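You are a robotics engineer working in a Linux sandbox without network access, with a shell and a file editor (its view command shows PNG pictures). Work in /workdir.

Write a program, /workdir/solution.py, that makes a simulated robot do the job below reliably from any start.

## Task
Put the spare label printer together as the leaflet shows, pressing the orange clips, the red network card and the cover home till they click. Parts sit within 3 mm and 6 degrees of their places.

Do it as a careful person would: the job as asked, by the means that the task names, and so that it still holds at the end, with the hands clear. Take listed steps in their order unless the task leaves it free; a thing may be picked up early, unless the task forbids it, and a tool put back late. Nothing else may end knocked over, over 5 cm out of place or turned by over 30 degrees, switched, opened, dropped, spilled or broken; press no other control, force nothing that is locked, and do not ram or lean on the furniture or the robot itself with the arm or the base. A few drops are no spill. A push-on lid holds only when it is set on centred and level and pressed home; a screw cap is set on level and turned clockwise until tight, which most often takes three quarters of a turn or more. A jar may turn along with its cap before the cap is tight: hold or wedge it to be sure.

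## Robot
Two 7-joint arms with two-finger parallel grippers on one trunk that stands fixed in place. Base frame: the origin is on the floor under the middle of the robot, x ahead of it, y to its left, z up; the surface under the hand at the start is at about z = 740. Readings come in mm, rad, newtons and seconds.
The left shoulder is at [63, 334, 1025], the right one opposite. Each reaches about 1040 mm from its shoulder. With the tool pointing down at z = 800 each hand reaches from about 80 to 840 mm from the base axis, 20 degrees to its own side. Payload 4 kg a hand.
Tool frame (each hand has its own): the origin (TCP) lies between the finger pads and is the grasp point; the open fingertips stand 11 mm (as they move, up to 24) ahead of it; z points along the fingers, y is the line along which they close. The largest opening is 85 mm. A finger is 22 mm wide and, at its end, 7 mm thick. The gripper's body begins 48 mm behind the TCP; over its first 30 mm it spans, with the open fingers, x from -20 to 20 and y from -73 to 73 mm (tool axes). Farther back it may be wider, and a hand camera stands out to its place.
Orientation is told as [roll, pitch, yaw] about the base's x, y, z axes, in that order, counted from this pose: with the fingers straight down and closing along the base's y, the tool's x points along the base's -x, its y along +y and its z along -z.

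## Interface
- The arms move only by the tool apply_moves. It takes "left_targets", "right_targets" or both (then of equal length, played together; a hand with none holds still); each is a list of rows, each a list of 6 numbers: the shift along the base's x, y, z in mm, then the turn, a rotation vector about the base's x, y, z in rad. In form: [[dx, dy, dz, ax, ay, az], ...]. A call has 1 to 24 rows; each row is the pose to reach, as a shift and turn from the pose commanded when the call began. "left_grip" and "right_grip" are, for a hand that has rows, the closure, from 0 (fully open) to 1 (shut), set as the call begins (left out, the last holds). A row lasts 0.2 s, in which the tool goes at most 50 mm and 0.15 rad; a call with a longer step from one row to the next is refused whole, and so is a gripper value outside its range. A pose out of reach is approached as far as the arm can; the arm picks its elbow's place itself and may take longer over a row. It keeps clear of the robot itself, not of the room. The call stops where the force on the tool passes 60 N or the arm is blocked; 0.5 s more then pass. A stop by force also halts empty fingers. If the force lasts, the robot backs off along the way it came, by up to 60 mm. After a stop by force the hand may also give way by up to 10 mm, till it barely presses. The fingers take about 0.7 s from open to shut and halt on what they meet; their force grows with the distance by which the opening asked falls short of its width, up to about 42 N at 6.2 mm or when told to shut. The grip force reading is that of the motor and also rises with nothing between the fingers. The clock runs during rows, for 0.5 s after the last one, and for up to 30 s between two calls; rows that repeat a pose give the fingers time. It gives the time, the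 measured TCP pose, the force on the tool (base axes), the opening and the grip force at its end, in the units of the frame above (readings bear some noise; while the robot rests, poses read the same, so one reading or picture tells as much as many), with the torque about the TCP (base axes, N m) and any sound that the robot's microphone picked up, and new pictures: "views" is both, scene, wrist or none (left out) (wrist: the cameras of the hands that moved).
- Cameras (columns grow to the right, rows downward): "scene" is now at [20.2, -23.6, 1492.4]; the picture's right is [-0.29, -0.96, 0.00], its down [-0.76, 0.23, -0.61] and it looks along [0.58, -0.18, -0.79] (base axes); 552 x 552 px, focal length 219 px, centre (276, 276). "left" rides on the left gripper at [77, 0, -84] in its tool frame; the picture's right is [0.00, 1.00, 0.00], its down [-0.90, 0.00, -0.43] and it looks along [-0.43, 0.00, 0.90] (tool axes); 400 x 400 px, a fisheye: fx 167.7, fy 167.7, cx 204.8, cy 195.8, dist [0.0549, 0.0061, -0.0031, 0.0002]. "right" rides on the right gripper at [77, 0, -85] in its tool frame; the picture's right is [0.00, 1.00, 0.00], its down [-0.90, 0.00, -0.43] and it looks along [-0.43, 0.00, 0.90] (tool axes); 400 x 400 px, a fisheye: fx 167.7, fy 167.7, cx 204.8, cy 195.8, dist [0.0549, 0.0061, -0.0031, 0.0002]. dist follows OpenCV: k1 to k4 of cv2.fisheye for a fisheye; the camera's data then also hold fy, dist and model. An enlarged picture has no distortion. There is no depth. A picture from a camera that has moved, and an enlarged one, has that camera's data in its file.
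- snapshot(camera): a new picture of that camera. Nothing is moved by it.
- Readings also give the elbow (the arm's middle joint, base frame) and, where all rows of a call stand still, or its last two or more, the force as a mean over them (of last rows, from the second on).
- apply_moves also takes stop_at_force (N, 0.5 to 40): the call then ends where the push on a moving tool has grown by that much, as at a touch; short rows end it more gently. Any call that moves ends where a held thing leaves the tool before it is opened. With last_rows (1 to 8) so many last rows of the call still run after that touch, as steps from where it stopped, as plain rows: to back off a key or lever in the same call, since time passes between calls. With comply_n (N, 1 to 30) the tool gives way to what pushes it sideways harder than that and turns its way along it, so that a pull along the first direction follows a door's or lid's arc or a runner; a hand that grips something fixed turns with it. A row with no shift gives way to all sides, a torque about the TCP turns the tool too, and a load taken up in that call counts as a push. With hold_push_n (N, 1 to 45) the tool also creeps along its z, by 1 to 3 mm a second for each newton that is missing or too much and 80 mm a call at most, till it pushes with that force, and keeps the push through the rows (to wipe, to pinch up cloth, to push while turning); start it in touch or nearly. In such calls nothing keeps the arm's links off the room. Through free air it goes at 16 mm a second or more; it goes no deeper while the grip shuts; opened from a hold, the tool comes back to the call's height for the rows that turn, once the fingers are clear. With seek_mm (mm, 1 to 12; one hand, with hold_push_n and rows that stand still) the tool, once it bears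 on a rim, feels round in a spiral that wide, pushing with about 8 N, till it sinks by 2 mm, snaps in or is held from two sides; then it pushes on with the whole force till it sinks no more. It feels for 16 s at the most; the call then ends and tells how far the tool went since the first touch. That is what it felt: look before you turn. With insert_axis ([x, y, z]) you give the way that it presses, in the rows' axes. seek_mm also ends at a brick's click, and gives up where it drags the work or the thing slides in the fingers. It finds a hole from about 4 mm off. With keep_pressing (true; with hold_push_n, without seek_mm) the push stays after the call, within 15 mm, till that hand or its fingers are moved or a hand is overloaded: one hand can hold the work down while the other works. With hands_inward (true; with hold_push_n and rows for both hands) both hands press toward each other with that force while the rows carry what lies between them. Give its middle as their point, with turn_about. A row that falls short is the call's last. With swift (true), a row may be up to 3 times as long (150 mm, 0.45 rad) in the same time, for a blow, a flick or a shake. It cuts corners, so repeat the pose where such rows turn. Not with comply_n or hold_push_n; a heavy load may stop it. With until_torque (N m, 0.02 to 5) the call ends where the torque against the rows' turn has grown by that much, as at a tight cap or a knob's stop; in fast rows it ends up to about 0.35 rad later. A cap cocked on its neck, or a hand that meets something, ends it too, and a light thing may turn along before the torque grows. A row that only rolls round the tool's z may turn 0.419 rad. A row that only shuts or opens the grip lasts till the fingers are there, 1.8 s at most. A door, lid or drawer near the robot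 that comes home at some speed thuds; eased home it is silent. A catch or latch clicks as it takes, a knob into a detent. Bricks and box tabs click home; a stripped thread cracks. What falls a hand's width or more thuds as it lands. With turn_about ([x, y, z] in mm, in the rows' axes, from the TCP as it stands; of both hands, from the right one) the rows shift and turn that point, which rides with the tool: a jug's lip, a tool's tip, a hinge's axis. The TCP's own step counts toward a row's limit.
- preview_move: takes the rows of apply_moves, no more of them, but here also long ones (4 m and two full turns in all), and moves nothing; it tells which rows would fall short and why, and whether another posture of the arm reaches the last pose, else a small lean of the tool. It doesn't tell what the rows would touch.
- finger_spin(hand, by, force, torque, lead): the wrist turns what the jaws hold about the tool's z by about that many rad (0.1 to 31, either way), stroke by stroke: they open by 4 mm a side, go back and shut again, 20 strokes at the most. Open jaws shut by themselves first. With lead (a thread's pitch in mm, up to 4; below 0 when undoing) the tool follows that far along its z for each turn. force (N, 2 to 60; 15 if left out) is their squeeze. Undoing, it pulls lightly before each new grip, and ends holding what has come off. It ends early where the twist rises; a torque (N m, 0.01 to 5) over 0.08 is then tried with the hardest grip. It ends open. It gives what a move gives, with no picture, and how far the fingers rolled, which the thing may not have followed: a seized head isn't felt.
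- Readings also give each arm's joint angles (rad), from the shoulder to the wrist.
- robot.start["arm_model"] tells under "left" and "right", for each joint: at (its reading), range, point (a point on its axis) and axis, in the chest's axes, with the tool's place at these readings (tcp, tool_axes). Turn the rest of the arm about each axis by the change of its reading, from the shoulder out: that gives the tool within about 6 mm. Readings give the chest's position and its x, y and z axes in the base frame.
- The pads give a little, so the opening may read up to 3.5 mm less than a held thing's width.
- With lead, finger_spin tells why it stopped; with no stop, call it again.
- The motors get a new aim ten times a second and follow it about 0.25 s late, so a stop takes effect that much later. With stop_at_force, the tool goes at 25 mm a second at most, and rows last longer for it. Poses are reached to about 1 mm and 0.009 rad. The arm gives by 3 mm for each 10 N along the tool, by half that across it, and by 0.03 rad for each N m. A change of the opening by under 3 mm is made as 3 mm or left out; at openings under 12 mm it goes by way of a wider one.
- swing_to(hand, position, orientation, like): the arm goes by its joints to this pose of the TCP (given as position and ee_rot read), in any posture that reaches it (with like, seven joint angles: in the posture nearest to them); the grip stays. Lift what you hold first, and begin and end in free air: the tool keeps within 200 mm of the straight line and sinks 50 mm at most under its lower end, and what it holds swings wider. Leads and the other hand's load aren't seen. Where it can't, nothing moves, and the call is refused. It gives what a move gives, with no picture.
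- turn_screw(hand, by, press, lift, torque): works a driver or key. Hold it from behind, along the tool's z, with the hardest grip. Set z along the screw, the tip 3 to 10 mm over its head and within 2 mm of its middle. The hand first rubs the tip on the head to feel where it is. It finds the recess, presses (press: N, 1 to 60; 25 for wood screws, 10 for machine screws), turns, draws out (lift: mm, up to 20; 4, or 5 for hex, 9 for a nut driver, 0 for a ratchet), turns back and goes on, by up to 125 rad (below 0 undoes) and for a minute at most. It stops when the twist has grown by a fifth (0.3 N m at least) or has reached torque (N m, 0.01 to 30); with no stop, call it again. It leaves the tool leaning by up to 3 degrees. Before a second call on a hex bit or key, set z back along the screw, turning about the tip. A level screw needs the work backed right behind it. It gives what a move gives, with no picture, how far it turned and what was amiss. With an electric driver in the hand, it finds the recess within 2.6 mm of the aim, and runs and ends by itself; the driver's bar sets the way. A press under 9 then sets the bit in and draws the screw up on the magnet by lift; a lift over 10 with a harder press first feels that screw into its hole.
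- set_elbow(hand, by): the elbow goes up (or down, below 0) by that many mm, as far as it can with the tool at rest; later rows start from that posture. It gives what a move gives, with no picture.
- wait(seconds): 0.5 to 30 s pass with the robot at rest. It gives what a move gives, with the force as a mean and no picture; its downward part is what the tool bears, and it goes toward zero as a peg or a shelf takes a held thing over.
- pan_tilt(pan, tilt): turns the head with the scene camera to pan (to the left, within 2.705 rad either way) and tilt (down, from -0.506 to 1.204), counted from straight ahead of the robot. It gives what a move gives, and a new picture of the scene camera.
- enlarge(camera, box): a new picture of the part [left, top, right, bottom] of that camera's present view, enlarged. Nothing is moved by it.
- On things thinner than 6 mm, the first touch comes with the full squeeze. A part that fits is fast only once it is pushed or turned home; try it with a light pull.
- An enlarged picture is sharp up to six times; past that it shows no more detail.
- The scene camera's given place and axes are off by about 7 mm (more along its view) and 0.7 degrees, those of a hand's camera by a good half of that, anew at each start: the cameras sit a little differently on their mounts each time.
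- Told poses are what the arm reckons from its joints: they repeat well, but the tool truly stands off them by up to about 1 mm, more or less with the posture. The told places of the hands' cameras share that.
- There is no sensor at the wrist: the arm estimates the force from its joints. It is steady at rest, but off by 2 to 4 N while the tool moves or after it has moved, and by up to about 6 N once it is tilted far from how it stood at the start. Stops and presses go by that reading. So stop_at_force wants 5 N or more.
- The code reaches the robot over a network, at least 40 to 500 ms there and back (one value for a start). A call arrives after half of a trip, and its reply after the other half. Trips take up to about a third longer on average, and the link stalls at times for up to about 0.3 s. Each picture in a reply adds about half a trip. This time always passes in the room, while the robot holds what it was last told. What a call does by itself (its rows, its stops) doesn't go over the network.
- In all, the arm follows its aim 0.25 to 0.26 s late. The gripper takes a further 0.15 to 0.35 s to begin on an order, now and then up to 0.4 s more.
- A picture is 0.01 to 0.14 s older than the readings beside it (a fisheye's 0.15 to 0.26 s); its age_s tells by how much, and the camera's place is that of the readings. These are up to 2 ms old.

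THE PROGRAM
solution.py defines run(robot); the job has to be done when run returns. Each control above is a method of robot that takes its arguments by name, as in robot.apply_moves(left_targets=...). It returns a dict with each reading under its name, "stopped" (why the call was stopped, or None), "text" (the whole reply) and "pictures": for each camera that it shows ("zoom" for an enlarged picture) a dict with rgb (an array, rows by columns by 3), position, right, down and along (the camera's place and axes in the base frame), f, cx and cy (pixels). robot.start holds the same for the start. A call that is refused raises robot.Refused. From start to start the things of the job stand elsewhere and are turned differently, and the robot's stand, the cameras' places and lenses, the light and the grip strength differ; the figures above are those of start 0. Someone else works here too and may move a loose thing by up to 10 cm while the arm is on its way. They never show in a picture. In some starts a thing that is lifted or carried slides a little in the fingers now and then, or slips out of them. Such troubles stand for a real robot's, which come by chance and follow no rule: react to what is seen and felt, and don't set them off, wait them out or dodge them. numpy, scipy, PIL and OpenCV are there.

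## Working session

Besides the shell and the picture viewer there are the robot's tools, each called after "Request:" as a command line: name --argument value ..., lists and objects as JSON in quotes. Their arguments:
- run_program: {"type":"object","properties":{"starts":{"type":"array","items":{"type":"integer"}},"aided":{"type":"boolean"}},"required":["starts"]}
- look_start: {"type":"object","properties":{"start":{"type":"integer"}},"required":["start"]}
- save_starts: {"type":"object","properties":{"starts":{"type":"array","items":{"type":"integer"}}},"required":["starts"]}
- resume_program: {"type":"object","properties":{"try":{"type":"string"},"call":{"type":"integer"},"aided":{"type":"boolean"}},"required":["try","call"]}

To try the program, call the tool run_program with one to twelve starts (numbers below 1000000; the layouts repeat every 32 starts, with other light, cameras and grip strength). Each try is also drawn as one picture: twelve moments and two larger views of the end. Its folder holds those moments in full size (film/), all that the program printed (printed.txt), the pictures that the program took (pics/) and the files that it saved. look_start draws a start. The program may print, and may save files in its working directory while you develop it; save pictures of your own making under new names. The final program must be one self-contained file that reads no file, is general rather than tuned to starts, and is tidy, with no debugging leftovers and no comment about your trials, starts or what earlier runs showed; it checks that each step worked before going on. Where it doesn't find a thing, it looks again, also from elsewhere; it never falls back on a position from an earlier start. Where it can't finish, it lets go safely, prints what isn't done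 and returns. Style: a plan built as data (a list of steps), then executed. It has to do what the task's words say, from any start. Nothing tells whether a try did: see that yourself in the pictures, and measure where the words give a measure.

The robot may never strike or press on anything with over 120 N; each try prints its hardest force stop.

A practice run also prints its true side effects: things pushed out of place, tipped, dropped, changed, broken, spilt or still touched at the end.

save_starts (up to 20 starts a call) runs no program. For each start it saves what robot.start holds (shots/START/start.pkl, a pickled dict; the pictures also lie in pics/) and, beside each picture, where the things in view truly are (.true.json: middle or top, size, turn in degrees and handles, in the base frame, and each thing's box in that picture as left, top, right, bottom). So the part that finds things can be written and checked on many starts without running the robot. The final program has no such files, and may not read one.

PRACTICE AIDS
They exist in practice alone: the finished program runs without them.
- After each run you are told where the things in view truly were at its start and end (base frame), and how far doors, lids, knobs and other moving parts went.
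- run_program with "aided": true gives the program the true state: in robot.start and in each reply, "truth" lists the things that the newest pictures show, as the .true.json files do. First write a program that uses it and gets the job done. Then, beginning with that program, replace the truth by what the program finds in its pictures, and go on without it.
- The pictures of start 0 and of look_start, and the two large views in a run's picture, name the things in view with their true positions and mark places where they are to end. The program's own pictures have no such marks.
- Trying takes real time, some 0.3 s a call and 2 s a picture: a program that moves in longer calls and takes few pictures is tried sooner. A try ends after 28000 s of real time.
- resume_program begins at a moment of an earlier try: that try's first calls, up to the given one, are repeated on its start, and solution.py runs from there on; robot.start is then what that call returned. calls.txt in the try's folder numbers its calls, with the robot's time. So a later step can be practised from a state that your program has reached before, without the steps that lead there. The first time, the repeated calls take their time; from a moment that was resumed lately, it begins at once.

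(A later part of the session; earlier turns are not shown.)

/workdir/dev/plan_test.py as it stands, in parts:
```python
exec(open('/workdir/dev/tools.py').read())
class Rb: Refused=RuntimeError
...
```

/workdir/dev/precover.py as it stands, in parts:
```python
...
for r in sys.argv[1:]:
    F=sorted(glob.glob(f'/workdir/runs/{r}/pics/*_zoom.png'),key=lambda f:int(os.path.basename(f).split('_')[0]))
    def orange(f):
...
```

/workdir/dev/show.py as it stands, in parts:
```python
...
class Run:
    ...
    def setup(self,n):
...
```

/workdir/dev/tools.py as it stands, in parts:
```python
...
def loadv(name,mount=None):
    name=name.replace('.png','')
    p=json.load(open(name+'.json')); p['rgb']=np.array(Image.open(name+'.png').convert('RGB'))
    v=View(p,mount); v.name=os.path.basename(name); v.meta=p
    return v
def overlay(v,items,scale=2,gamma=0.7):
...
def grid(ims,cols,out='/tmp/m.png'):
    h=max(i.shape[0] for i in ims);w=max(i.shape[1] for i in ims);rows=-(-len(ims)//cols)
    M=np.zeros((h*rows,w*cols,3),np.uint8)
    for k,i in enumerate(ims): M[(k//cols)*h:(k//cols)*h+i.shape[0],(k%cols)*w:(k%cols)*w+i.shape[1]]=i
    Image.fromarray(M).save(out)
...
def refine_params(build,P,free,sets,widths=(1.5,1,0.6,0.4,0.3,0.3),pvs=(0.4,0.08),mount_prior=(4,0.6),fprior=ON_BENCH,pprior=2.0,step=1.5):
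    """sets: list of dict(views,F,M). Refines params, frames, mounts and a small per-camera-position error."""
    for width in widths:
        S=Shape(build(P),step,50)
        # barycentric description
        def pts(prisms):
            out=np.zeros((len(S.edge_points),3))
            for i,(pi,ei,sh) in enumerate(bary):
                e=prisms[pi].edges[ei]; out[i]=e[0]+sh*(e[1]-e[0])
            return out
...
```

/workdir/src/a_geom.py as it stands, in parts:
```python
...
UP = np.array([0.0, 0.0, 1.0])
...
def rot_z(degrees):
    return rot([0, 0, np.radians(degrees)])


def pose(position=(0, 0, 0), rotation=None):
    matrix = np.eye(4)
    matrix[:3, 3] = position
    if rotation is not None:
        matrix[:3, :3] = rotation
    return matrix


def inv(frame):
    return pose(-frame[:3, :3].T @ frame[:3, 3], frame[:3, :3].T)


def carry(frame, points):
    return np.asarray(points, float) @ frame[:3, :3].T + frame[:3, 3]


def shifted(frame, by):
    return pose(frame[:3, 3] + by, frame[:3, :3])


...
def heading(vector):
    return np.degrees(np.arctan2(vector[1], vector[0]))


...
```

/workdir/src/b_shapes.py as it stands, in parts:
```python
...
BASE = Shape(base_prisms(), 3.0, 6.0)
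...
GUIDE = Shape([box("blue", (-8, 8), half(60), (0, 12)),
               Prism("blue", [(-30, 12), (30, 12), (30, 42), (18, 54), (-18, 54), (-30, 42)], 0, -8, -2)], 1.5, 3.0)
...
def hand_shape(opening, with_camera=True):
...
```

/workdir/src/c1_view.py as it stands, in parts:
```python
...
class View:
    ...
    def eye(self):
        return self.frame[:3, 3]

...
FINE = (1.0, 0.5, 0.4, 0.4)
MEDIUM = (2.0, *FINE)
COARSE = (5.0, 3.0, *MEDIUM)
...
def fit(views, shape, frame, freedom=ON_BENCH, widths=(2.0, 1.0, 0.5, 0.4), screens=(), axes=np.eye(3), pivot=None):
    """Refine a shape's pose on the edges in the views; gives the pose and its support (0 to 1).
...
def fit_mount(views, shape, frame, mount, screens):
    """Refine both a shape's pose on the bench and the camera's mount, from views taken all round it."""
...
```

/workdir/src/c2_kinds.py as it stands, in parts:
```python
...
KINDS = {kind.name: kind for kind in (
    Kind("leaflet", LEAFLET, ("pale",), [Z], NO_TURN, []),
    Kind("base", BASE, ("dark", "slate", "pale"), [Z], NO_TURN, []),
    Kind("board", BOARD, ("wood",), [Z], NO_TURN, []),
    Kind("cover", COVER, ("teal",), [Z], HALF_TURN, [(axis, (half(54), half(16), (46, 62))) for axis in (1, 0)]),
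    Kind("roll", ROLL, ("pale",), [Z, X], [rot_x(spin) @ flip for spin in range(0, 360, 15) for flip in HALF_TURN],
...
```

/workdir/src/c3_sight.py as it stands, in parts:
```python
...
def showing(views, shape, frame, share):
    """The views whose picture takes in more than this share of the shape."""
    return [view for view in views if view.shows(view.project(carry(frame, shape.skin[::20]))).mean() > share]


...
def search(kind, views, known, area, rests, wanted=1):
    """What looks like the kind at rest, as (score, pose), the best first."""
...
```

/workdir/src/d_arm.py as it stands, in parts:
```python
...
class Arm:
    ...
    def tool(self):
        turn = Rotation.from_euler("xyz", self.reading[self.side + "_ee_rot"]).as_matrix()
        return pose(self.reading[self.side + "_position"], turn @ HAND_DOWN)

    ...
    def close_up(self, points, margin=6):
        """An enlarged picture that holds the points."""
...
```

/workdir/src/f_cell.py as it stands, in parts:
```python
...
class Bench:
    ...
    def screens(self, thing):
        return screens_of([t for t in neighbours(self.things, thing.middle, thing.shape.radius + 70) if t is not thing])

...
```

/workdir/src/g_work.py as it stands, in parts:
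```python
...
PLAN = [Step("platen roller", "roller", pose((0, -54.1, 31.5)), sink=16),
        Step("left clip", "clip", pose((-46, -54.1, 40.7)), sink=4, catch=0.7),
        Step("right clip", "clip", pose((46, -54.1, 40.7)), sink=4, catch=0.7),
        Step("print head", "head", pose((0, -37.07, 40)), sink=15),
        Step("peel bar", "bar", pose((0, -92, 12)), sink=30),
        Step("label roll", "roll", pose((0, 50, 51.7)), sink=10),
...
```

View /tmp/m.png

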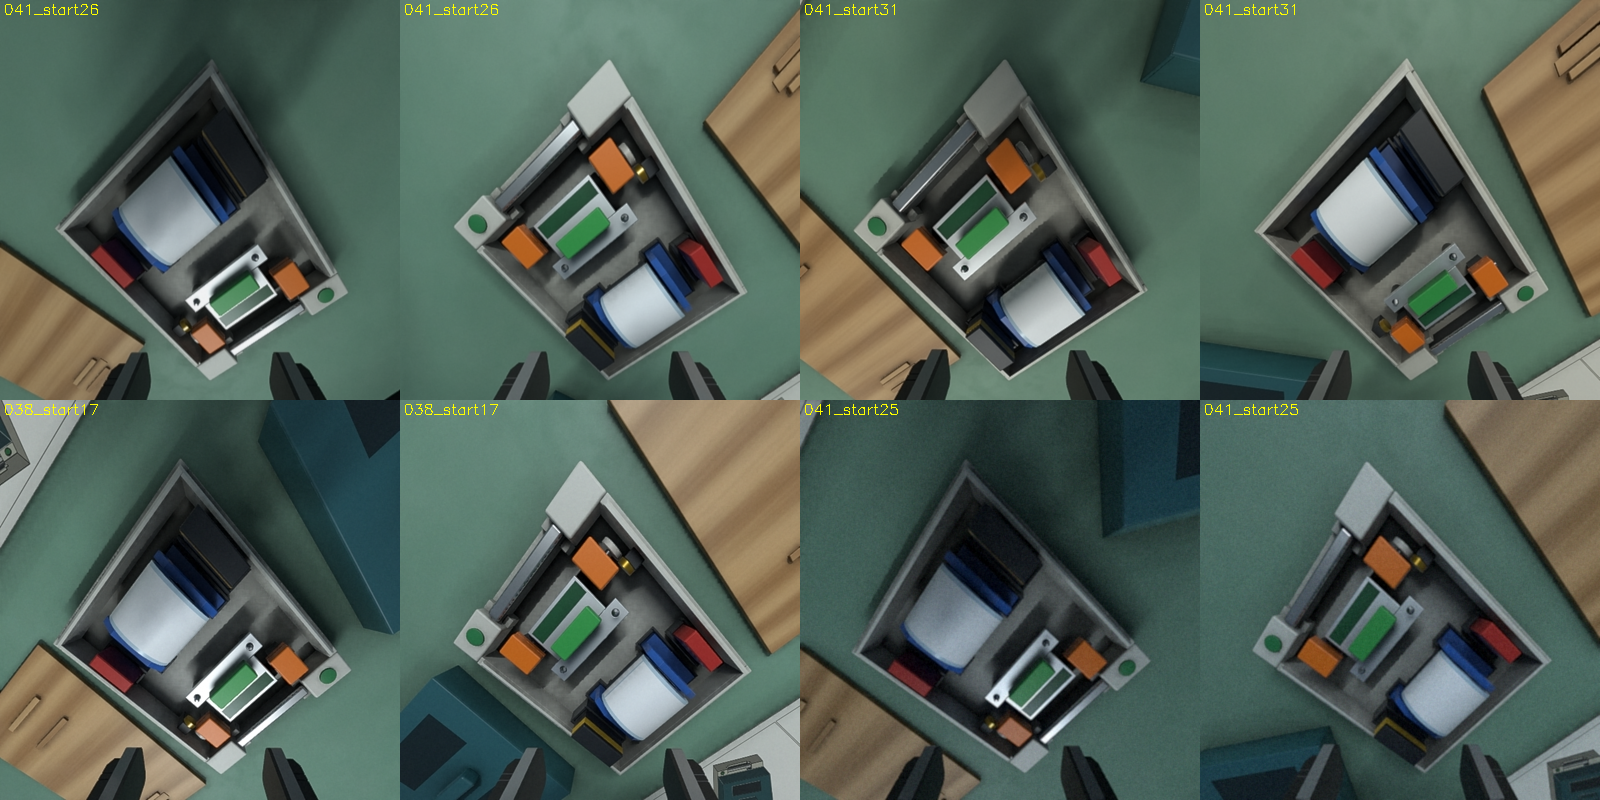

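```bash
cd /workdir; export OMP_NUM_THREADS=1 OPENBLAS_NUM_THREADS=1; cat > dev/track.py <<'E'
# the base's pose through an unlogged run: track.py RUN x y yaw
exec(open('/workdir/dev/tools.py').read())
name=sys.argv[1]; x,y,yaw=map(float,sys.argv[2:5]); F0=pose((x,y,740),rot_z(yaw))
cam=pose([77,0,-85],Rotation.from_matrix(np.array([[0,1,0],[-0.9,0,-0.43],[-0.43,0,0.9]]).T).as_matrix())
files=sorted(glob.glob(f'/workdir/runs/{name}/pics/*_zoom.png'),key=lambda f:int(os.path.basename(f).split('_')[0]))
calls=[l.split() for l in open(f'/workdir/runs/{name}/calls.txt') if 'enlarge' in l]
def L(i,m=None):
    v=loadv(files[i],m); v.tool=v.told@inv(cam); v.screens=[(hand_shape(60,False),v.tool)]; return v
V=[L(i) for i in range(32)]
F,M,s=fit_mount(V[28:]+showing(V[:28],BASE,F0,.6),BASE,F0,np.eye(4),[]); F0=F; print(round(s,2),F[:3,3].round(1))
P=np.array([json.load(open(f.replace('.png','.json')))['position'] for f in files])
for i in range(32,len(files)-3):
    if np.abs(P[i:i+4]-P[28:32]).max()<12:
        F,s=fit([L(k,M) for k in range(i,i+4)],BASE,F,(3,3,.3,.05,.05,2),COARSE)
        print('pic',i,'call',calls[i][0],calls[i][1],'s',round(s,2),(F-F0)[:2,3].round(1),round(heading(F[:3,0])-heading(F0[:3,0]),1))
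E
python3 dev/track.py 041_start25 609 -327 -86; python3 dev/track.py 041_start26 521 -367 -101
```

```text
0.58 [ 608.1 -328.4  740. ]
pic 43 call 139 311.5 s 0.58 [0.  0.1] 0.0
pic 54 call 191 412.1 s 0.57 [-0.   0.1] 0.0
pic 69 call 261 550.1 s 0.55 [-3.3 -2.6] -0.1
pic 80 call 313 655.2 s 0.54 [-3.2 -2.7] -0.1
pic 91 call 367 761.1 s 0.51 [-3.2 -2.8] -0.1
pic 102 call 419 862.0 s 0.48 [-3.3 -2.6] -0.0
pic 113 call 470 969.9 s 0.49 [-3.2 -2.6] -0.1
pic 124 call 523 1080.4 s 0.49 [-3.3 -2.6] -0.1
pic 139 call 607 1250.9 s 0.48 [-3.3 -2.5] -0.1
pic 150 call 660 1353.3 s 0.45 [-3.2 -2.6] -0.1
pic 161 call 714 1458.9 s 0.08 [-3.7 -4. ] -1.2
0.64 [ 520.  -367.3  740. ]
pic 39 call 119 256.9 s 0.62 [-0. -0.] -0.0
pic 50 call 173 354.8 s 0.6 [-0.1 -0.1] 0.0
pic 61 call 227 452.7 s 0.57 [ 0.  -0.1] 0.1
pic 95 call 322 605.3 s 0.56 [ 0.  -0.1] 0.1
pic 110 call 391 747.6 s 0.56 [ 0.1 -0.3] 0.1
pic 121 call 471 915.1 s 0.54 [-0.1 -0.1] 0.1
pic 132 call 524 1012.3 s 0.51 [-0.  -0.1] 0.1
pic 143 call 577 1125.5 s 0.51 [-0.1 -0. ] 0.1
pic 184 call 705 1352.0 s 0.5 [-0.  -0.2] 0.1
pic 199 call 775 1514.5 s 0.51 [-0.  -0.1] 0.1
pic 234 call 874 1677.8 s 0.48 [ 0.  -0.2] 0.1
pic 257 call 1003 1933.8 s 0.48 [ 0.1 -0.3] 0.1
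pic 268 call 1056 2032.7 s 0.46 [ 0.2 -0.1] 0.1
pic 279 call 1112 2137.9 s 0.05 [-3.8 -1.7] -1.2
```

```bash
cd /workdir; export OMP_NUM_THREADS=1 OPENBLAS_NUM_THREADS=1; sed -n 203,262p runs/041_start25/calls.txt | awk '{printf "%s %s %s | ", $1,$2,substr($4,1,5); if (NR%8==0) print ""}'; echo; sed -n 586,625p runs/041_start26/calls.txt | awk '{printf "%s %s %s | ", $1,$2,substr($4,1,5); if (NR%8==0) print ""}'; cat > dev/pp.py <<'E'
# pp.py RUN i j ...: zoom pictures by their index
import sys,glob,os,cv2,numpy as np
from PIL import Image
r=sys.argv[1]; F=sorted(glob.glob(f'/workdir/runs/{r}/pics/*_zoom.png'),key=lambda f:int(os.path.basename(f).split('_')[0])); ims=[]
for a in sys.argv[2:]:
    for i in (range(int(a.split('-')[0]),int(a.split('-')[1])+1) if '-' in a else [int(a)]):
        im=cv2.resize(np.array(Image.open(F[i]).convert('RGB')),(320,320),interpolation=cv2.INTER_AREA); im=(255*(im/255)**.75).astype(np.uint8); cv2.putText(im,str(i),(3,14),0,.5,(255,255,0)); ims.append(im)
while len(ims)%5: ims.append(ims[0]*0)
Image.fromarray(np.vstack([np.hstack(ims[i:i+5]) for i in range(0,len(ims),5)])).save('/tmp/m.png')
E
python3 dev/pp.py 041_start25 58-69
```

```text
203 442.9 apply | 204 445.5 apply | 205 446.6 set_e | 206 448.1 apply | 207 449.3 apply | 208 450.6 wait | 209 450.9 enlar | 210 454.1 apply | 
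211 455.4 wait | 212 455.7 enlar | 213 457.6 apply | 214 459.3 apply | 215 460.9 apply | 216 463.7 apply | 217 465.8 apply | 218 467.6 apply | 
219 469.1 apply | 220 470.4 wait | 221 470.7 enlar | 222 476.1 apply | 223 477.8 set_e | 224 479.1 wait | 225 479.5 enlar | 226 480.3 enlar | 
227 482.1 apply | 228 483.8 apply | 229 485.4 apply | 230 488.0 apply | 231 489.3 wait | 232 489.6 enlar | 233 490.4 enlar | 234 492.2 apply | 
235 493.9 apply | 236 495.5 apply | 237 497.9 apply | 238 500.7 apply | 239 502.0 wait | 240 502.3 enlar | 241 503.1 enlar | 242 505.0 apply | 
243 506.6 apply | 244 508.2 apply | 245 510.8 apply | 246 512.1 wait | 247 512.5 enlar | 248 513.3 enlar | 249 515.1 apply | 250 516.7 apply | 
251 518.3 apply | 252 520.4 apply | 253 533.6 apply | 254 536.8 apply | 255 539.1 apply | 256 541.1 apply | 257 542.7 apply | 258 547.2 apply | 
259 548.5 set_e | 260 549.8 wait | 261 550.1 enlar | 262 555.0 apply | 
586 1145.9 set_e | 587 1147.1 wait | 588 1147.3 enlar | 589 1164.7 apply | 590 1168.8 apply | 591 1169.9 set_e | 592 1171.2 apply | 593 1172.4 apply | 
594 1173.6 wait | 595 1173.9 enlar | 596 1176.8 apply | 597 1178.1 wait | 598 1178.3 enlar | 599 1180.1 apply | 600 1181.7 apply | 601 1183.2 apply | 
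602 1186.0 apply | 603 1188.0 apply | 604 1189.8 apply | 605 1191.2 apply | 606 1192.4 wait | 607 1192.7 enlar | 608 1198.6 apply | 609 1201.3 apply | 
610 1202.6 wait | 611 1202.8 enlar | 612 1203.5 enlar | 613 1205.2 apply | 614 1206.8 apply | 615 1208.3 apply | 616 1212.0 apply | 617 1213.3 wait | 
618 1213.5 enlar | 619 1214.2 enlar | 620 1216.0 apply | 621 1217.5 apply | 622 1219.1 apply | 623 1221.3 apply | 624 1224.8 apply | 625 1226.1 wait | 
```

View /tmp/m.png

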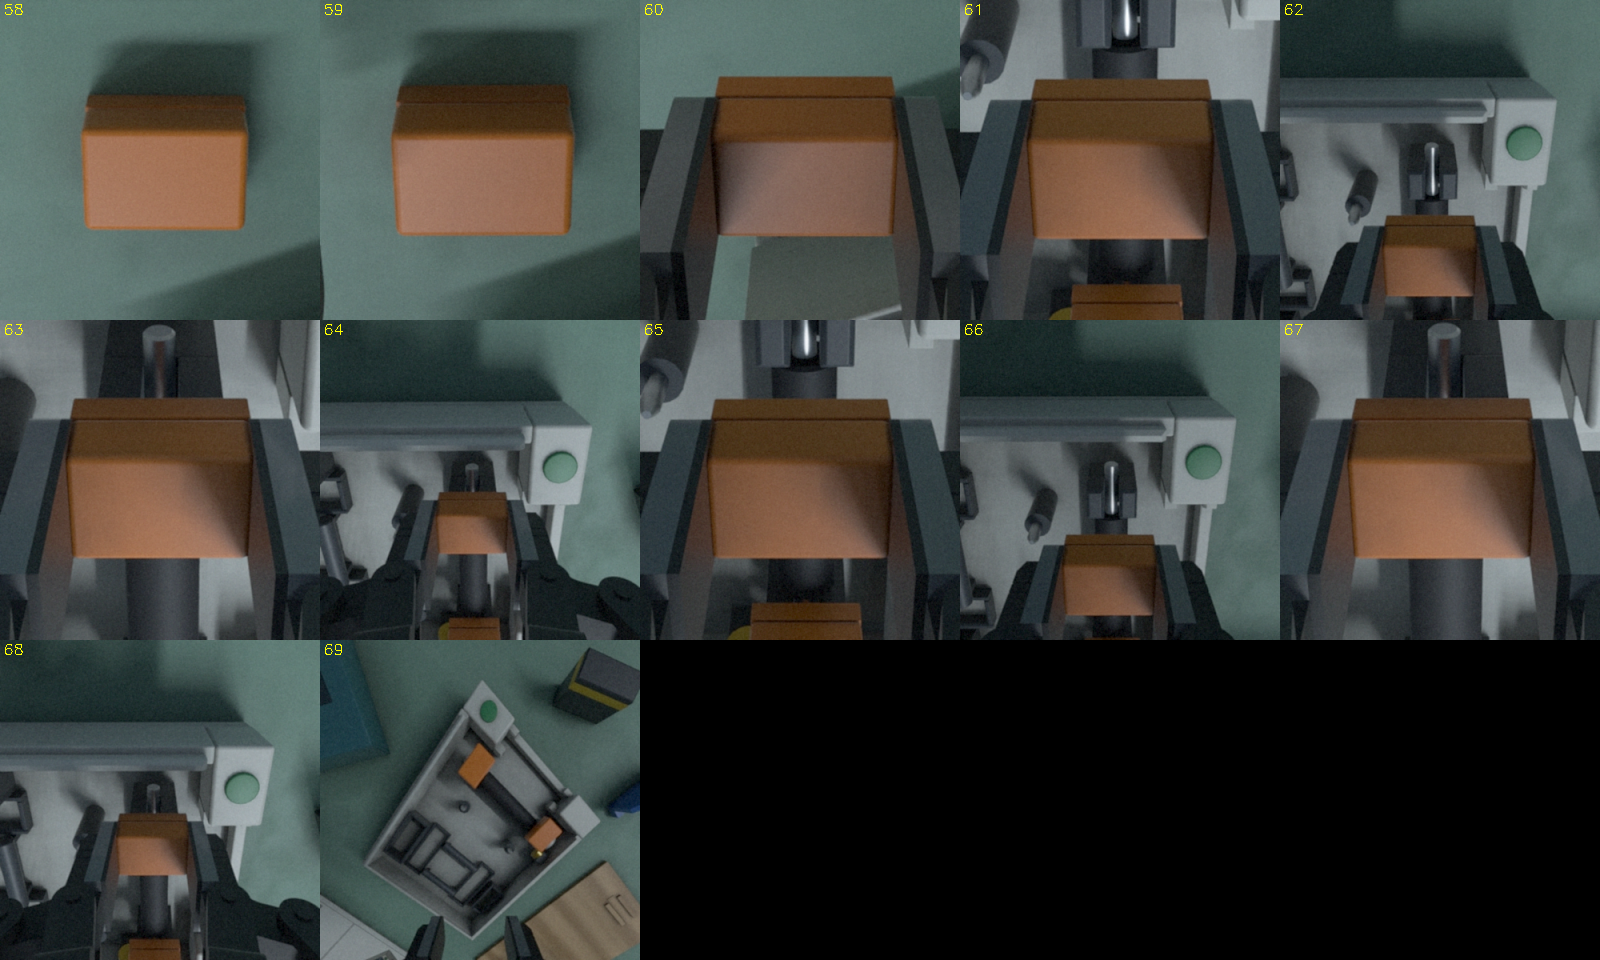

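```bash
cd /workdir; sed -n 625,650p runs/041_start26/calls.txt | awk '{printf "%s %s %s | ", $1,$2,substr($4,1,5); if (NR%8==0) print ""}'; python3 dev/pp.py 041_start26 147-156
```

```text
625 1226.1 wait | 626 1226.3 enlar | 627 1227.0 enlar | 628 1228.9 wait | 629 1234.8 apply | 630 1238.5 apply | 631 1240.7 set_e | 632 1243.4 apply | 
633 1246.8 apply | 634 1248.0 apply | 635 1250.0 apply | 636 1251.5 apply | 637 1253.2 wait | 638 1258.8 apply | 639 1261.4 apply | 640 1262.6 wait | 
641 1262.9 enlar | 642 1263.3 enlar | 643 1267.0 apply | 644 1268.2 wait | 645 1268.5 enlar | 646 1268.9 enlar | 647 1272.6 apply | 648 1273.6 set_e | 
649 1274.9 wait | 650 1275.1 enlar | 
```

View /tmp/m.png

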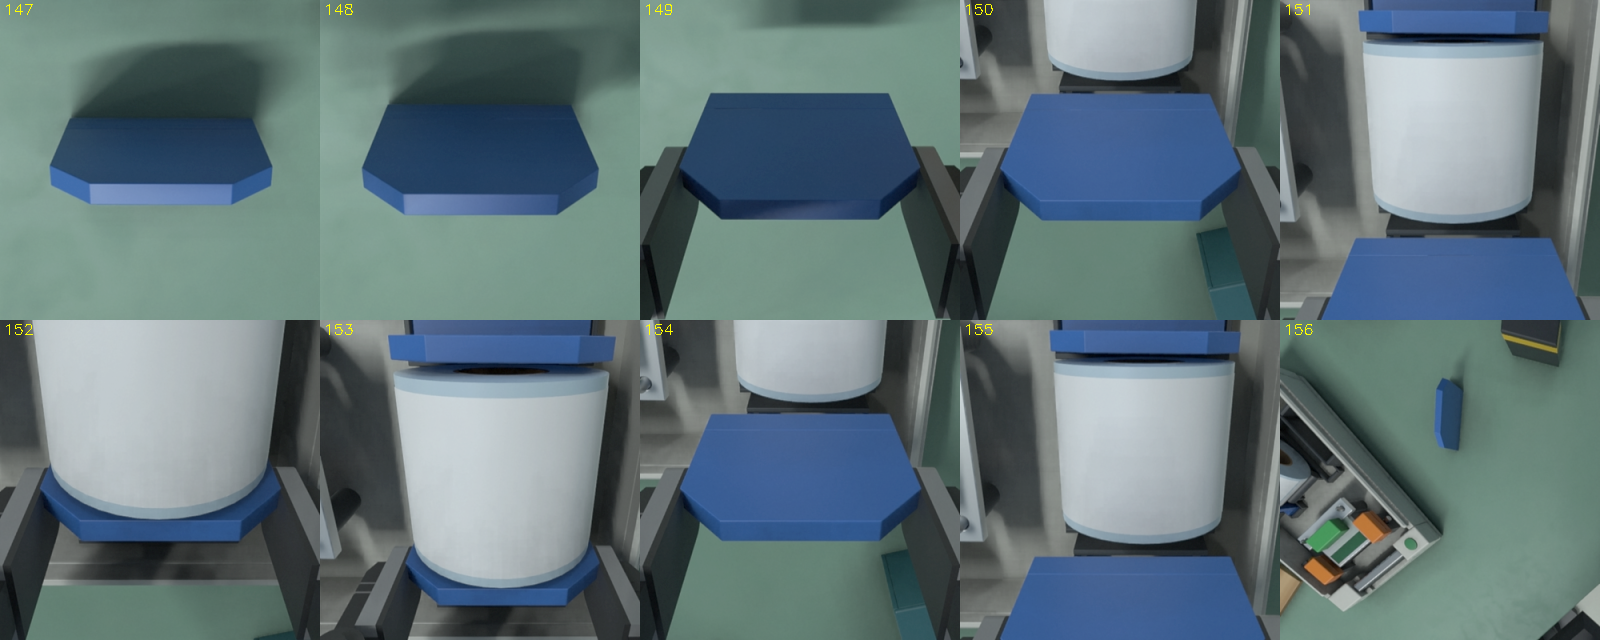

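```bash
cd /workdir; python3 - <<'E'
import glob,re,collections,numpy as np
ins=collections.defaultdict(list); sup=collections.defaultdict(list); seek=collections.Counter(); mv=collections.defaultdict(list)
for f in sorted(glob.glob('runs/03[0-7]_*/log.txt')):
    kind=None
    for l in open(f):
        w=l.split()
        if len(w)>3 and w[1]=='load': kind=[x for x in w[2:] if x.isalpha()][0]
        if len(w)>3 and w[1]=='base' and w[2]=='base': sup[kind].append(float(w[3])); mv[kind].append(eval(re.search(r'd (\[.*?\])',l)[1]))
        if len(w)>3 and w[1]=='in': ins[w[2]].append(eval(re.search(r'd (\[.*?\])',l)[1]))
        if len(w)>3 and w[1]=='seek': seek[w[2]]+=1
for k in ins:
    a=np.array(ins[k]); s=np.array(sup[k]); m=np.array(mv[k])
    print(f"{k:8s} n {len(a):3d} seek {seek[k]} z pct", np.percentile(a[:,2],[5,50,90,97,100]).round(1), 'base support', np.percentile(s,[0,3,10,50]).round(2), 'move sd',m.std(0).round(2))
E
```

```text
roller   n  32 seek 0 z pct [-0.9 -0.3  1.5  2.3  2.4] base support [0.61 0.64 0.66 0.71] move sd [0.2  0.22 0.11]
clip     n  73 seek 7 z pct [0.2 0.7 4.4 5.7 5.9] base support [0.57 0.6  0.63 0.68] move sd [0.22 0.19 0.09]
head     n  29 seek 0 z pct [-0.7  0.5  1.   1.3  1.7] base support [0.59 0.6  0.61 0.68] move sd [0.24 0.21 0.13]
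bar      n  28 seek 0 z pct [-0.8  0.2  0.7  1.3  2.4] base support [0.6  0.62 0.66 0.7 ] move sd [0.23 0.22 0.03]
roll     n  24 seek 0 z pct [-0.4  0.2  0.9  1.1  1.1] base support [0.48 0.49 0.54 0.59] move sd [0.21 0.21 0.13]
guide    n  53 seek 0 z pct [-0.6  0.2  1.1  1.4  6.5] base support [0.55 0.57 0.6  0.65] move sd [0.27 0.22 0.09]
card     n  30 seek 2 z pct [ 2.8  4.  14.6 14.9 15.1] base support [0.44 0.5  0.54 0.63] move sd [0.24 0.21 0.07]
battery  n  25 seek 0 z pct [-0.5  0.6  1.1  1.3  1.7] base support [0.51 0.54 0.59 0.64] move sd [0.28 0.17 0.06]
cover    n  25 seek 0 z pct [0.9 1.4 2.3 2.7 2.8] base support [0.55 0.57 0.59 0.67] move sd [0.24 0.19 0.1 ]
```

```bash
cd /workdir; for f in runs/03[0-7]_*/log.txt; do grep -B12 -A3 " seek " $f | grep -E " in | seek |pressed| round " | sed "s|^|$(echo $f | cut -d/ -f2 | sed 's/_start/./') |" | sed 's/ 0.00 d//; s/  */ /g' | cut -c1-100; done | head -60; grep -n -A22 "^BASE = " src/b_shapes.py
```

```text
030.45 16 in clip [0.2, 0.1, 5.0] a [-0.1, -0.4, 0.0]
030.45 20 in clip [-0.0, 0.2, 4.5] a [-0.2, -0.0, 0.2]
030.45 ! apply_moves 498.8 None stopped in row 12 (right hand): it sank and bears again, or is held 
030.45 20 seek clip [1.3, -4.5, 0.8] a [0.4, 0.5, 0.9]
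030.45 20 pressed snap clip [1.4, -3.9, -0.4] a [0.6, 0.1, 0.9]
030.45 21 round base 0.57 d [1.1, -2.3, -0.1] a [-0.0, 0.0, 1.0]
030.45 32 in clip [-0.3, -0.1, 3.1] a [-0.1, 0.2, 0.1]
030.45 36 in clip [-0.5, 0.1, 3.1] a [-0.3, 0.1, 0.3]
030.45 ! apply_moves 856.1 None stopped in row 12 (right hand): it sank and bears again, or is held 
030.45 36 seek clip [2.6, 4.0, -0.2] a [-0.6, 0.7, 0.2]
030.45 36 pressed snap clip [2.3, 3.6, -1.5] a [-0.8, 0.8, 0.3]
030.45 37 round base 0.60 d [-1.4, -2.7, -0.2] a [-0.0, 0.0, -1.0]
031.70 16 in clip [-0.0, 0.2, 4.0] a [-0.2, -0.1, 0.1]
031.70 20 in clip [0.2, -0.0, 4.3] a [0.1, -0.1, 0.3]
031.70 ! apply_moves 327.0 None stopped in row 12 (right hand): it sank and bears again, or is held 
031.70 20 seek clip [-2.4, 1.8, 1.0] a [-0.8, -0.3, -1.5]
031.70 20 pressed snap clip [-2.2, 1.4, -0.5] a [-0.9, -0.4, -1.6]
031.70 21 round base 0.61 d [1.0, -0.7, 0.0] a [-0.1, 0.0, 0.5]
032.37 123 in card [0.0, -0.5, 14.9] a [-0.2, -0.1, -0.0]
032.37 127 in card [0.4, -0.3, 14.6] a [-0.1, -0.1, -0.2]
032.37 ! apply_moves 3308.2 snap stopped in row 12 (right hand): it sank and bears again, or is held
032.37 127 seek card [0.8, 0.3, -1.0] a [-0.2, -0.1, -0.2]
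032.37 128 round base 0.61 d [-0.5, -0.2, -0.1] a [0.0, -0.0, -0.2]
032.65 16 in clip [-0.1, -0.3, 3.7] a [-0.3, 0.0, -0.3]
032.65 20 in clip [0.4, -0.4, 3.8] a [0.1, -0.1, 0.1]
032.65 ! apply_moves 347.9 None stopped in row 12 (right hand): it sank and bears again, or is held 
032.65 20 seek clip [1.1, 3.7, 0.3] a [1.4, -0.4, 0.3]
032.65 20 pressed snap clip [1.7, 3.8, -1.3] a [1.1, -0.4, 0.3]
032.65 21 round base 0.57 d [-0.8, -4.1, -0.1] a [-0.0, 0.0, -0.3]
037.97 102 in card [0.3, -0.0, 14.9] a [0.1, 0.3, -0.3]
037.97 106 in card [0.8, 0.1, 14.4] a [0.2, 0.1, 0.2]
037.97 ! apply_moves 2310.5 snap stopped in row 12 (right hand): it sank and bears again, or is held
037.97 106 seek card [1.0, 0.4, -0.9] a [0.3, -0.5, 0.4]
037.97 107 round base 0.55 d [-0.6, 0.5, 0.2] a [0.0, -0.0, -0.1]
037.98 20 in clip [-0.3, 0.2, 5.4] a [-0.2, -0.0, 0.0]
037.98 24 in clip [-0.3, 0.3, 5.4] a [0.1, -0.0, 0.3]
037.98 ! apply_moves 625.3 None stopped in row 12 (right hand): it sank and bears again, or is held 
037.98 24 seek clip [1.6, -1.0, 1.6] a [-0.1, 0.7, 0.2]
037.98 24 pressed snap clip [1.4, -1.2, -0.0] a [0.0, 0.4, 0.3]
037.98 25 round base 0.65 d [2.1, -0.5, 0.1] a [-0.1, 0.0, 0.3]
037.98 41 in clip [-0.3, 0.3, 5.9] a [0.3, -0.1, -0.1]
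037.98 45 in clip [0.2, 0.2, 5.9] a [0.1, 0.1, 0.0]
037.98 45 seek clip [-3.0, -0.3, 5.7] a [-0.3, -0.1, -1.1]
037.98 49 in clip [-0.2, 0.4, 5.8] a [-0.0, -0.0, 0.1]
037.98 49 seek clip [-3.2, -0.0, 5.8] a [-0.7, -0.0, -1.4]
47:BASE = Shape(base_prisms(), 3.0, 6.0)
48-BOARD = Shape([box("wood", half(160), half(250), (0, 7))]
49-              + [box("wood", half(50), half(4.5, y), (7, 12)) for y in (-110, -90)]
50-              + [box("wood", half(60), half(6, y), (7, 12)) for y in (57, 93)], 5.0, 8.0)
51-LEAFLET = Shape([Prism("sheet", [(-96.5, 0), (53, 265), (96.5, 0)], 0, -210, 210)], 8.0, 14.0)
52-ROLLER = Shape([rod("dark", 0, (0, 0), 7.9, half(71.2)), rod("grey", 0, (0, 0), 8.7, (-65.2, -60.1)),
53-                rod("steel", 0, (0, 0), 2.95, (-60.1, -35.6), 10), rod("steel", 0, (0, 0), 2.95, (35.6, 59.5), 10)],
54-               1.5, 2.5)
55-CLIP = Shape([Prism("orange", [(-14.5, 6.5), (14.5, 6.5), (14.5, 15.1), (14.15, 15.95), (13.3, 16.3), (-13.3, 16.3),
56-                               (-14.15, 15.95), (-14.5, 15.1)], 0, *half(19.3), rounded=True),
57-              *walls("skirt", half(19.7), half(29), (0, 6.5), 2.3)], 1.0, 2.5)
58-HEAD = Shape([box("steel", half(82), (9.4, 25), (0, 5.8)), box("steel", half(60), (-25, 9.4), (0, 5.8)),
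59-              box("green", half(43.8), half(15.8, 5), (5.8, 21.4)),
60-              box("pine", half(56), (-22, -10.1), (5.8, 5.8 + PRINT))]
61-             + [rod("bore", 2, (x, 17.05), 3.1, (-PRINT, 5.8 + PRINT), 12) for x in (-33.1, 33.1)], 1.5, 3.0)
62-BAR = Shape([box("dark", half(0.5), half(0.5), (0, 0.6)), box("dark", half(87.8), half(9.9), (0.6, 22.4)),
63-             Prism("steel", [(-4.95, 22.4), (4.95, 22.4), (4.95, 26.5), (3.3, 28), (-3.3, 28), (-4.95, 26.5)], 0,
64-                   *half(86))], 1.5, 3.0)
65-ROLL = Shape([rod("paper", 0, (0, 0), 29, half(52), 32), rod("bore", 0, (0, 0), 13.4, half(52 + 2 * PRINT))], 2.0, 4.0)
66-GUIDE = Shape([box("blue", (-8, 8), half(60), (0, 12)),
67-               Prism("blue", [(-30, 12), (30, 12), (30, 42), (18, 54), (-18, 54), (-30, 42)], 0, -8, -2)], 1.5, 3.0)
68-CARD = Shape([box("red", half(12), half(36), (0, 51.7)), box("yellow", half(12 + 2 * PRINT), half(28), (0.8, 8.8))],
69-             1.2, 2.5)
```

```bash
cd /workdir; sed -n '/^   3[4-9] /,/^   66 /p' runs/037_start98/log.txt | cut -c1-130 | head -48; sed -n '/^def base_prisms/,/^BASE/p' src/b_shapes.py
```

```text
   34 calibrate base 0.65 d [-0.0, -0.2, -0.0] a [-0.0, 0.0, 0.0]
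   34 audit 0.73 roller 0.74 d [-0.1, 0.2, -0.0] a [3.6, 0.7, -0.5]
   34 survey: [] 14 29355
right clip direct right 2.5 20.0 (38, 30)
   35 sight clip 0.53 d [0.8, 0.6, 0.0] a [-0.0, 0.0, -0.5]
   36 sight clip 0.51 d [0.2, -0.1, 0.0] a [-0.0, 0.0, 0.0]
   37 load 0.43 0.43 0.47 clip 0.43 d [0.1, -0.5, 0.0] a [-0.0, -0.0, 0.2]
   38 load 0.60 0.59 0.67 clip 0.60 d [0.1, -0.1, 0.0] a [-0.0, -0.0, 0.2]
   39 base base 0.66 d [-0.7, 0.2, -0.0] a [-0.0, -0.0, 0.0]
   40 load 0.58 0.58 0.59 clip 0.58 d [-0.0, 0.0, -0.0] a [0.0, -0.0, 0.1]
   41 base base 0.66 d [0.0, 0.1, 0.1] a [-0.0, -0.0, -0.0]
   41 in clip 0.00 d [-0.3, 0.3, 5.9] a [0.3, -0.1, -0.1]
   42 load 0.61 0.61 0.63 clip 0.61 d [-0.1, 0.2, 0.0] a [-0.0, -0.0, 0.1]
   43 base base 0.65 d [0.1, 0.0, -0.0] a [-0.0, -0.0, 0.0]
   44 load 0.59 0.57 0.59 clip 0.59 d [0.3, -0.2, -0.0] a [0.0, -0.0, -0.0]
   45 base base 0.68 d [-0.1, 0.1, -0.1] a [-0.0, -0.0, 0.0]
   45 in clip 0.00 d [0.2, 0.2, 5.9] a [0.1, 0.1, 0.0]
   45 seek clip 0.00 d [-3.0, -0.3, 5.7] a [-0.3, -0.1, -1.1]
   46 load 0.60 0.60 0.63 clip 0.60 d [-0.2, -0.1, -0.0] a [-0.0, -0.0, 0.0]
   47 base base 0.69 d [-0.0, -0.3, 0.0] a [-0.0, -0.0, 0.0]
   48 load 0.60 0.59 0.61 clip 0.60 d [-0.1, 0.0, -0.0] a [0.0, -0.0, -0.0]
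   49 base base 0.68 d [-0.4, -0.1, -0.1] a [-0.0, -0.0, -0.0]
   49 in clip 0.00 d [-0.2, 0.4, 5.8] a [-0.0, -0.0, 0.1]
   49 seek clip 0.00 d [-3.2, -0.0, 5.8] a [-0.7, -0.0, -1.4]
right clip: the clip does not go in
   49 down clip 0.00 d [0.3, -0.2, 0.1] a [0.0, 0.1, 0.2]
   50 calibrate base 0.66 d [1.0, -0.1, -0.0] a [-0.0, 0.0, -0.0]
      find clip 0 0.46 [ 499. -490.  748.]
   50 examine clip 0.57 d [0.2, 0.3, 0.0] a [-180.0, -0.0, 0.0]
   50 audit 0.75 roller 0.74 d [0.0, 0.3, 0.4] a [0.9, 0.5, -0.4]
   50 survey: [('clip', [499, -490, 748], [-0.0, -0.0, -1.0])] 14 26177
clip via right 23.8 20.0 (38, 30) [0. 1.] 0.0
   51 sight clip 0.75 d [0.3, 0.5, 0.0] a [0.0, -0.0, 0.2]
   52 sight clip 0.75 d [-0.1, -0.1, 0.0] a [0.0, 0.0, -0.1]
   53 load 0.70 0.69 0.74 clip 0.70 d [0.1, -0.2, 0.1] a [-0.3, -0.1, 0.3]
   54 load 0.70 0.72 0.74 clip 0.70 d [-0.0, 0.2, 0.0] a [0.0, 0.1, 0.0]
   54 down clip 0.00 d [-0.0, 0.3, -0.2] a [0.0, -0.0, 0.1]
clip via right 14.2 20.0 (38, 30) [0. 1.] 0.0
   55 sight clip 0.75 d [0.2, -0.0, -0.7] a [0.0, -0.0, -0.0]
   56 sight clip 0.75 d [0.1, -0.0, 0.1] a [0.0, -0.2, -0.0]
   57 load 0.74 0.74 0.75 clip 0.74 d [-0.0, -0.6, 0.0] a [-0.1, -0.3, 0.0]
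   58 load 0.67 0.68 0.70 clip 0.67 d [-0.2, -0.1, -0.0] a [0.0, -0.3, 0.1]
   58 down clip 0.00 d [0.1, -0.0, -0.1] a [0.3, -0.2, -0.0]
right clip direct right 2.5 20.0 (38, 30)
   59 sight clip 0.79 d [0.2, -0.1, 0.0] a [-0.0, 0.0, -0.2]
   60 sight clip 0.78 d [-0.4, -0.0, 0.0] a [-0.0, 0.0, 0.1]
   61 load 0.78 0.78 0.79 clip 0.78 d [0.0, -0.2, 0.0] a [-0.0, 0.0, 0.2]
   62 load 0.84 0.85 0.86 clip 0.84 d [0.3, -0.4, 0.0] a [-0.0, 0.1, 0.2]
def base_prisms():
    prisms = [box("grey", half(100), half(140), (0, 3.6)),
              box("grey", half(168), half(208), (3.6, FLOOR)),
              box("grey", half(152), (96, 104), (FLOOR, 43)),
              box("grey", half(160), (96, 99.7), (43, 50.4)),
              box("grey", half(72), (-104, -97.8), (FLOOR, 23.2)),
              rod("green", 2, (65.1, -92.2), 7.3, (42, 44.5), 20),
              rod("yellow", 0, (-37.6, 31.5), 7, (-65.6, -60.5)),
              box("dark", (-76, -65.6), (-42.7, -30.2), (FLOOR, 37)),
              *walls("dark", half(19.2, -62), half(43.2, 50), (FLOOR, 29.2)),
              *walls("dark", half(25.3, 62), half(57.3, 50), (FLOOR, 35.2))]
    for side in (-1, 1):
        fork = half(13.9, 46 * side)
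        prisms += [box("grey", mirrored((76, 84), side), (-79.3, 104), (FLOOR, 43)),
                   box("grey", mirrored((76, 80), side), (-75.5, 96), (43, 50.4)),
                   box("grey", mirrored((44.8, 84), side), (-104, -79.3), (FLOOR, 42)),
                   box("grey", mirrored((36, 44.8), side), (-104, -97.6), (FLOOR, 29.2)),
                   box("grey", mirrored((36, 44.8), side), (-86.3, -79.3), (FLOOR, 29.2)),
                   box("dark", fork, (-65, -57.55), (FLOOR, 44.3)),
                   box("dark", fork, (-57.55, -50.7), (FLOOR, 28.5)),
                   box("dark", fork, (-50.7, -43.2), (FLOOR, 44.3)),
                   rod("dark", 2, (33 * side, -20), 5.8, (FLOOR, 40), 12),
                   rod("steel", 2, (33 * side, -20), 2.45, (40, 54), 8),
                   rod("dark", 0, (50 + 22 * side, 25.8), 4.8, half(49.6), 12),
                   *walls("dark", half(23.2, 36.5 * side), half(67.3, 50), (FLOOR, 20.2))]
    return prisms


BASE = Shape(base_prisms(), 3.0, 6.0)
```

```bash
cd /workdir; export OMP_NUM_THREADS=1 OPENBLAS_NUM_THREADS=1; cat > /tmp/t.py <<'E'
import sys; sys.argv=['x','041_start26','521','-367','-101']
exec(open('/workdir/dev/track.py').read().split("P=np.array")[0])
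sc=lambda F,n:[(KINDS[p.kind].shape,F@p.place) for p in PLAN[:n]]
F,s=fit([L(k,M) for k in range(143,147)],BASE,F,(3,3,.3,.05,.05,2),COARSE,sc(F,7)); B=F; print(s)
near=carry(B,[36.5,50,12]); ims=[]
for k in (150,152,154):
    v=L(k,M); w=L(k+1,M)
    for u in (v,w): u.screens=[(hand_shape(60,False),u.tool)]
    best=max(((lambda r:(r[1],r[0]))(fit([v],GUIDE,shifted(B@PLAN[7].place,h*UP),(3,3,4,.5,.5,2),COARSE,sc(B,7))) for h in ((13,) if k==152 else (62,66,70))),key=lambda r:r[0])
    G=best[1]; print(k,'guide',round(best[0],2),(inv(B)@G)[:3,3].round(1))
    F,s=fit([w],BASE,F,(1.5,1.5,.3,.05,.05,.3),MEDIUM,sc(F,7)+[(GUIDE,G)],pivot=near)
    F2,s2=fit([w],BASE,B,(1.5,1.5,.3,.05,.05,.3),MEDIUM,sc(B,7)+[(GUIDE,G)],pivot=near)
    print(k+1,'chain',round(s,2),carry(inv(B)@F,[36.5,50,12]).round(1),'fresh',round(s2,2),carry(inv(B)@F2,[36.5,50,12]).round(1))
    ims.append(cv2.resize(overlay(w,[(BASE,F),(GUIDE,G)]+sc(F,7)[5:],2),(520,520),interpolation=cv2.INTER_AREA))
grid(ims,3)
E
python3 /tmp/t.py
```

```text
0.64 [ 520.  -367.3  740. ]
0.6634562094412298
150 guide 0.86 [37.5 50.2 84.9]
151 chain 0.69 [36.9 50.  12. ] fresh 0.69 [36.9 50.  12. ]
152 guide 0.8 [36.3 50.4 24.2]
153 chain 0.55 [36.3 47.  11.9] fresh 0.56 [36.2 47.  11.9]
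154 guide 0.85 [36.7 46.7 85.2]
155 chain 0.37 [37.  46.6 11.9] fresh 0.68 [36.9 50.1 12.1]
```

View /tmp/m.png

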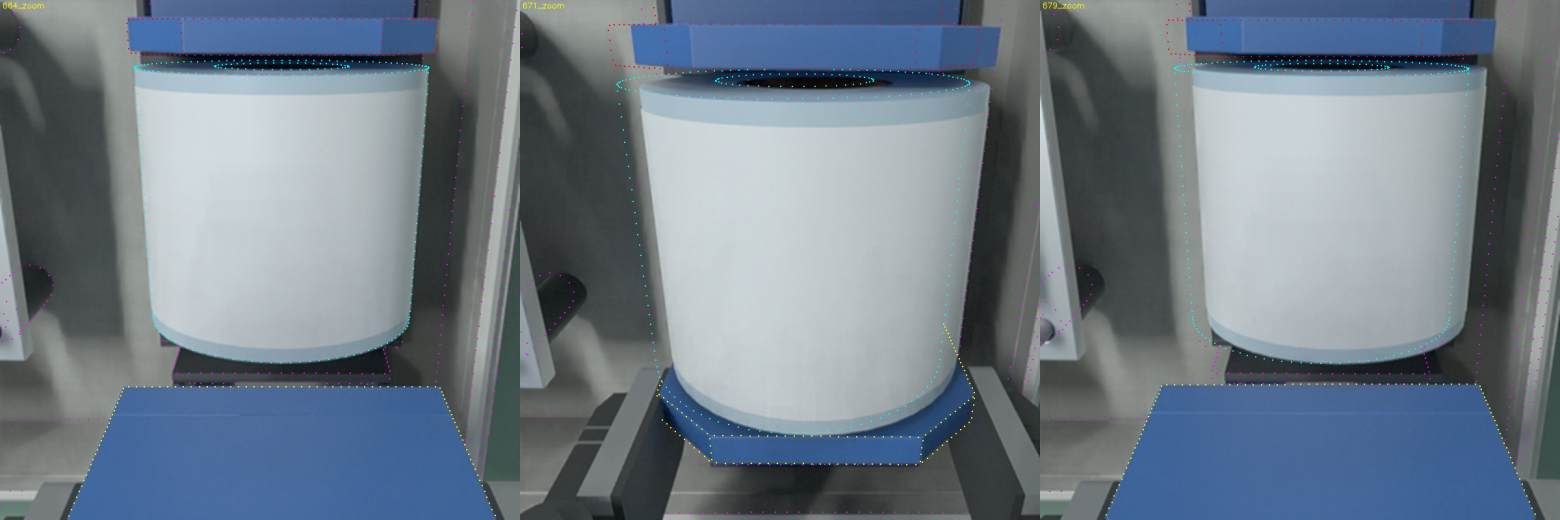

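```bash
cd /workdir; export OMP_NUM_THREADS=1 OPENBLAS_NUM_THREADS=1; sed -i 's/(1.5,1.5,.3,.05,.05,.3),MEDIUM/(1.5,1.5,.3,.05,.05,.3),FINE if k==152 else MEDIUM/' /tmp/t.py; python3 /tmp/t.py | grep chain; cat > /tmp/t2.py <<'E'
exec(open('/workdir/dev/show.py').read().split("if __name__")[0])
import collections
D=collections.defaultdict(list)
for name in sys.argv[1:]:
    r=Run(name)
    for n,c in r.cases.items():
        if c['fn']=='sight_base' and c['load'] and r.cases.get(n-2,{}).get('fn')=='sight_base':
            b,args=r.setup(n); k=b.arm.load.thing.kind.name; near=args[0]; v=b.arm.close_up()
            if v.tool[2,3]>r.cases[n-2]['views'][0]['tool'][2,3]-5 or k=='cover': continue
            loc=carry(inv(b.base.frame),near); o=[]
            for w in (MEDIUM,FINE):
                F,s=fit([v],BASE,b.base.frame,(1.5,1.5,.3,.05,.05,.3),w,b.screens(b.base),pivot=near); o+=[s,*(carry(inv(b.base.frame)@F,loc)-loc)[:2]]
            D[k].append(o)
for k,a in D.items():
    a=np.array(a); print(k,len(a),'support min',a[:,0].min().round(2),a[:,3].min().round(2),'shift max',np.abs(a[:,1:3]).max(0).round(2),'rms',np.sqrt((a[:,1:3]**2).mean(0)).round(2),'diff max',np.abs(a[:,1:3]-a[:,4:6]).max(0).round(2))
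E
python3 /tmp/t2.py $(ls runs | grep -E "^03[0157]_")
```

```text
151 chain 0.69 [36.9 50.  12. ] fresh 0.69 [36.9 50.  12. ]
153 chain 0.59 [36.7 50.3 12.1] fresh 0.49 [36.5 50.4 12. ]
155 chain 0.68 [36.9 50.1 12.1] fresh 0.68 [36.9 50.1 12.1]Traceback (most recent call last):
  File "/tmp/t2.py", line 5, in <module>
    r=Run(name)
  File "<string>", line 6, in __init__
FileNotFoundError: [Errno 2] No such file or directory: '/workdir/runs/030_start35/cases.pkl'
```

```bash
cd /workdir; export OMP_NUM_THREADS=1 OPENBLAS_NUM_THREADS=1; python3 /tmp/t2.py $(ls runs/03[0157]_*/cases.pkl | cut -d/ -f2); df -h /workdir | tail -1; du -sh runs
```

```text
roller 26 support min 0.66 0.66 shift max [0.37 0.47] rms [0.18 0.21] diff max [0. 0.]
clip 59 support min 0.57 0.57 shift max [0.44 0.53] rms [0.22 0.18] diff max [0.   0.05]
head 24 support min 0.59 0.59 shift max [0.46 0.46] rms [0.21 0.2 ] diff max [0. 0.]
bar 24 support min 0.6 0.6 shift max [0.67 0.43] rms [0.24 0.17] diff max [0.02 0.03]
roll 21 support min 0.48 0.48 shift max [0.36 0.4 ] rms [0.19 0.22] diff max [0.   0.01]
guide 45 support min 0.55 0.55 shift max [0.79 0.71] rms [0.28 0.21] diff max [0.09 0.04]
card 25 support min 0.48 0.48 shift max [0.61 0.39] rms [0.3 0.2] diff max [0.14 0.01]
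battery 21 support min 0.54 0.54 shift max [0.77 0.35] rms [0.31 0.17] diff max [0. 0.]
/dev/vda        252G  8.8G   73G  11% /
7.3G	runs
```

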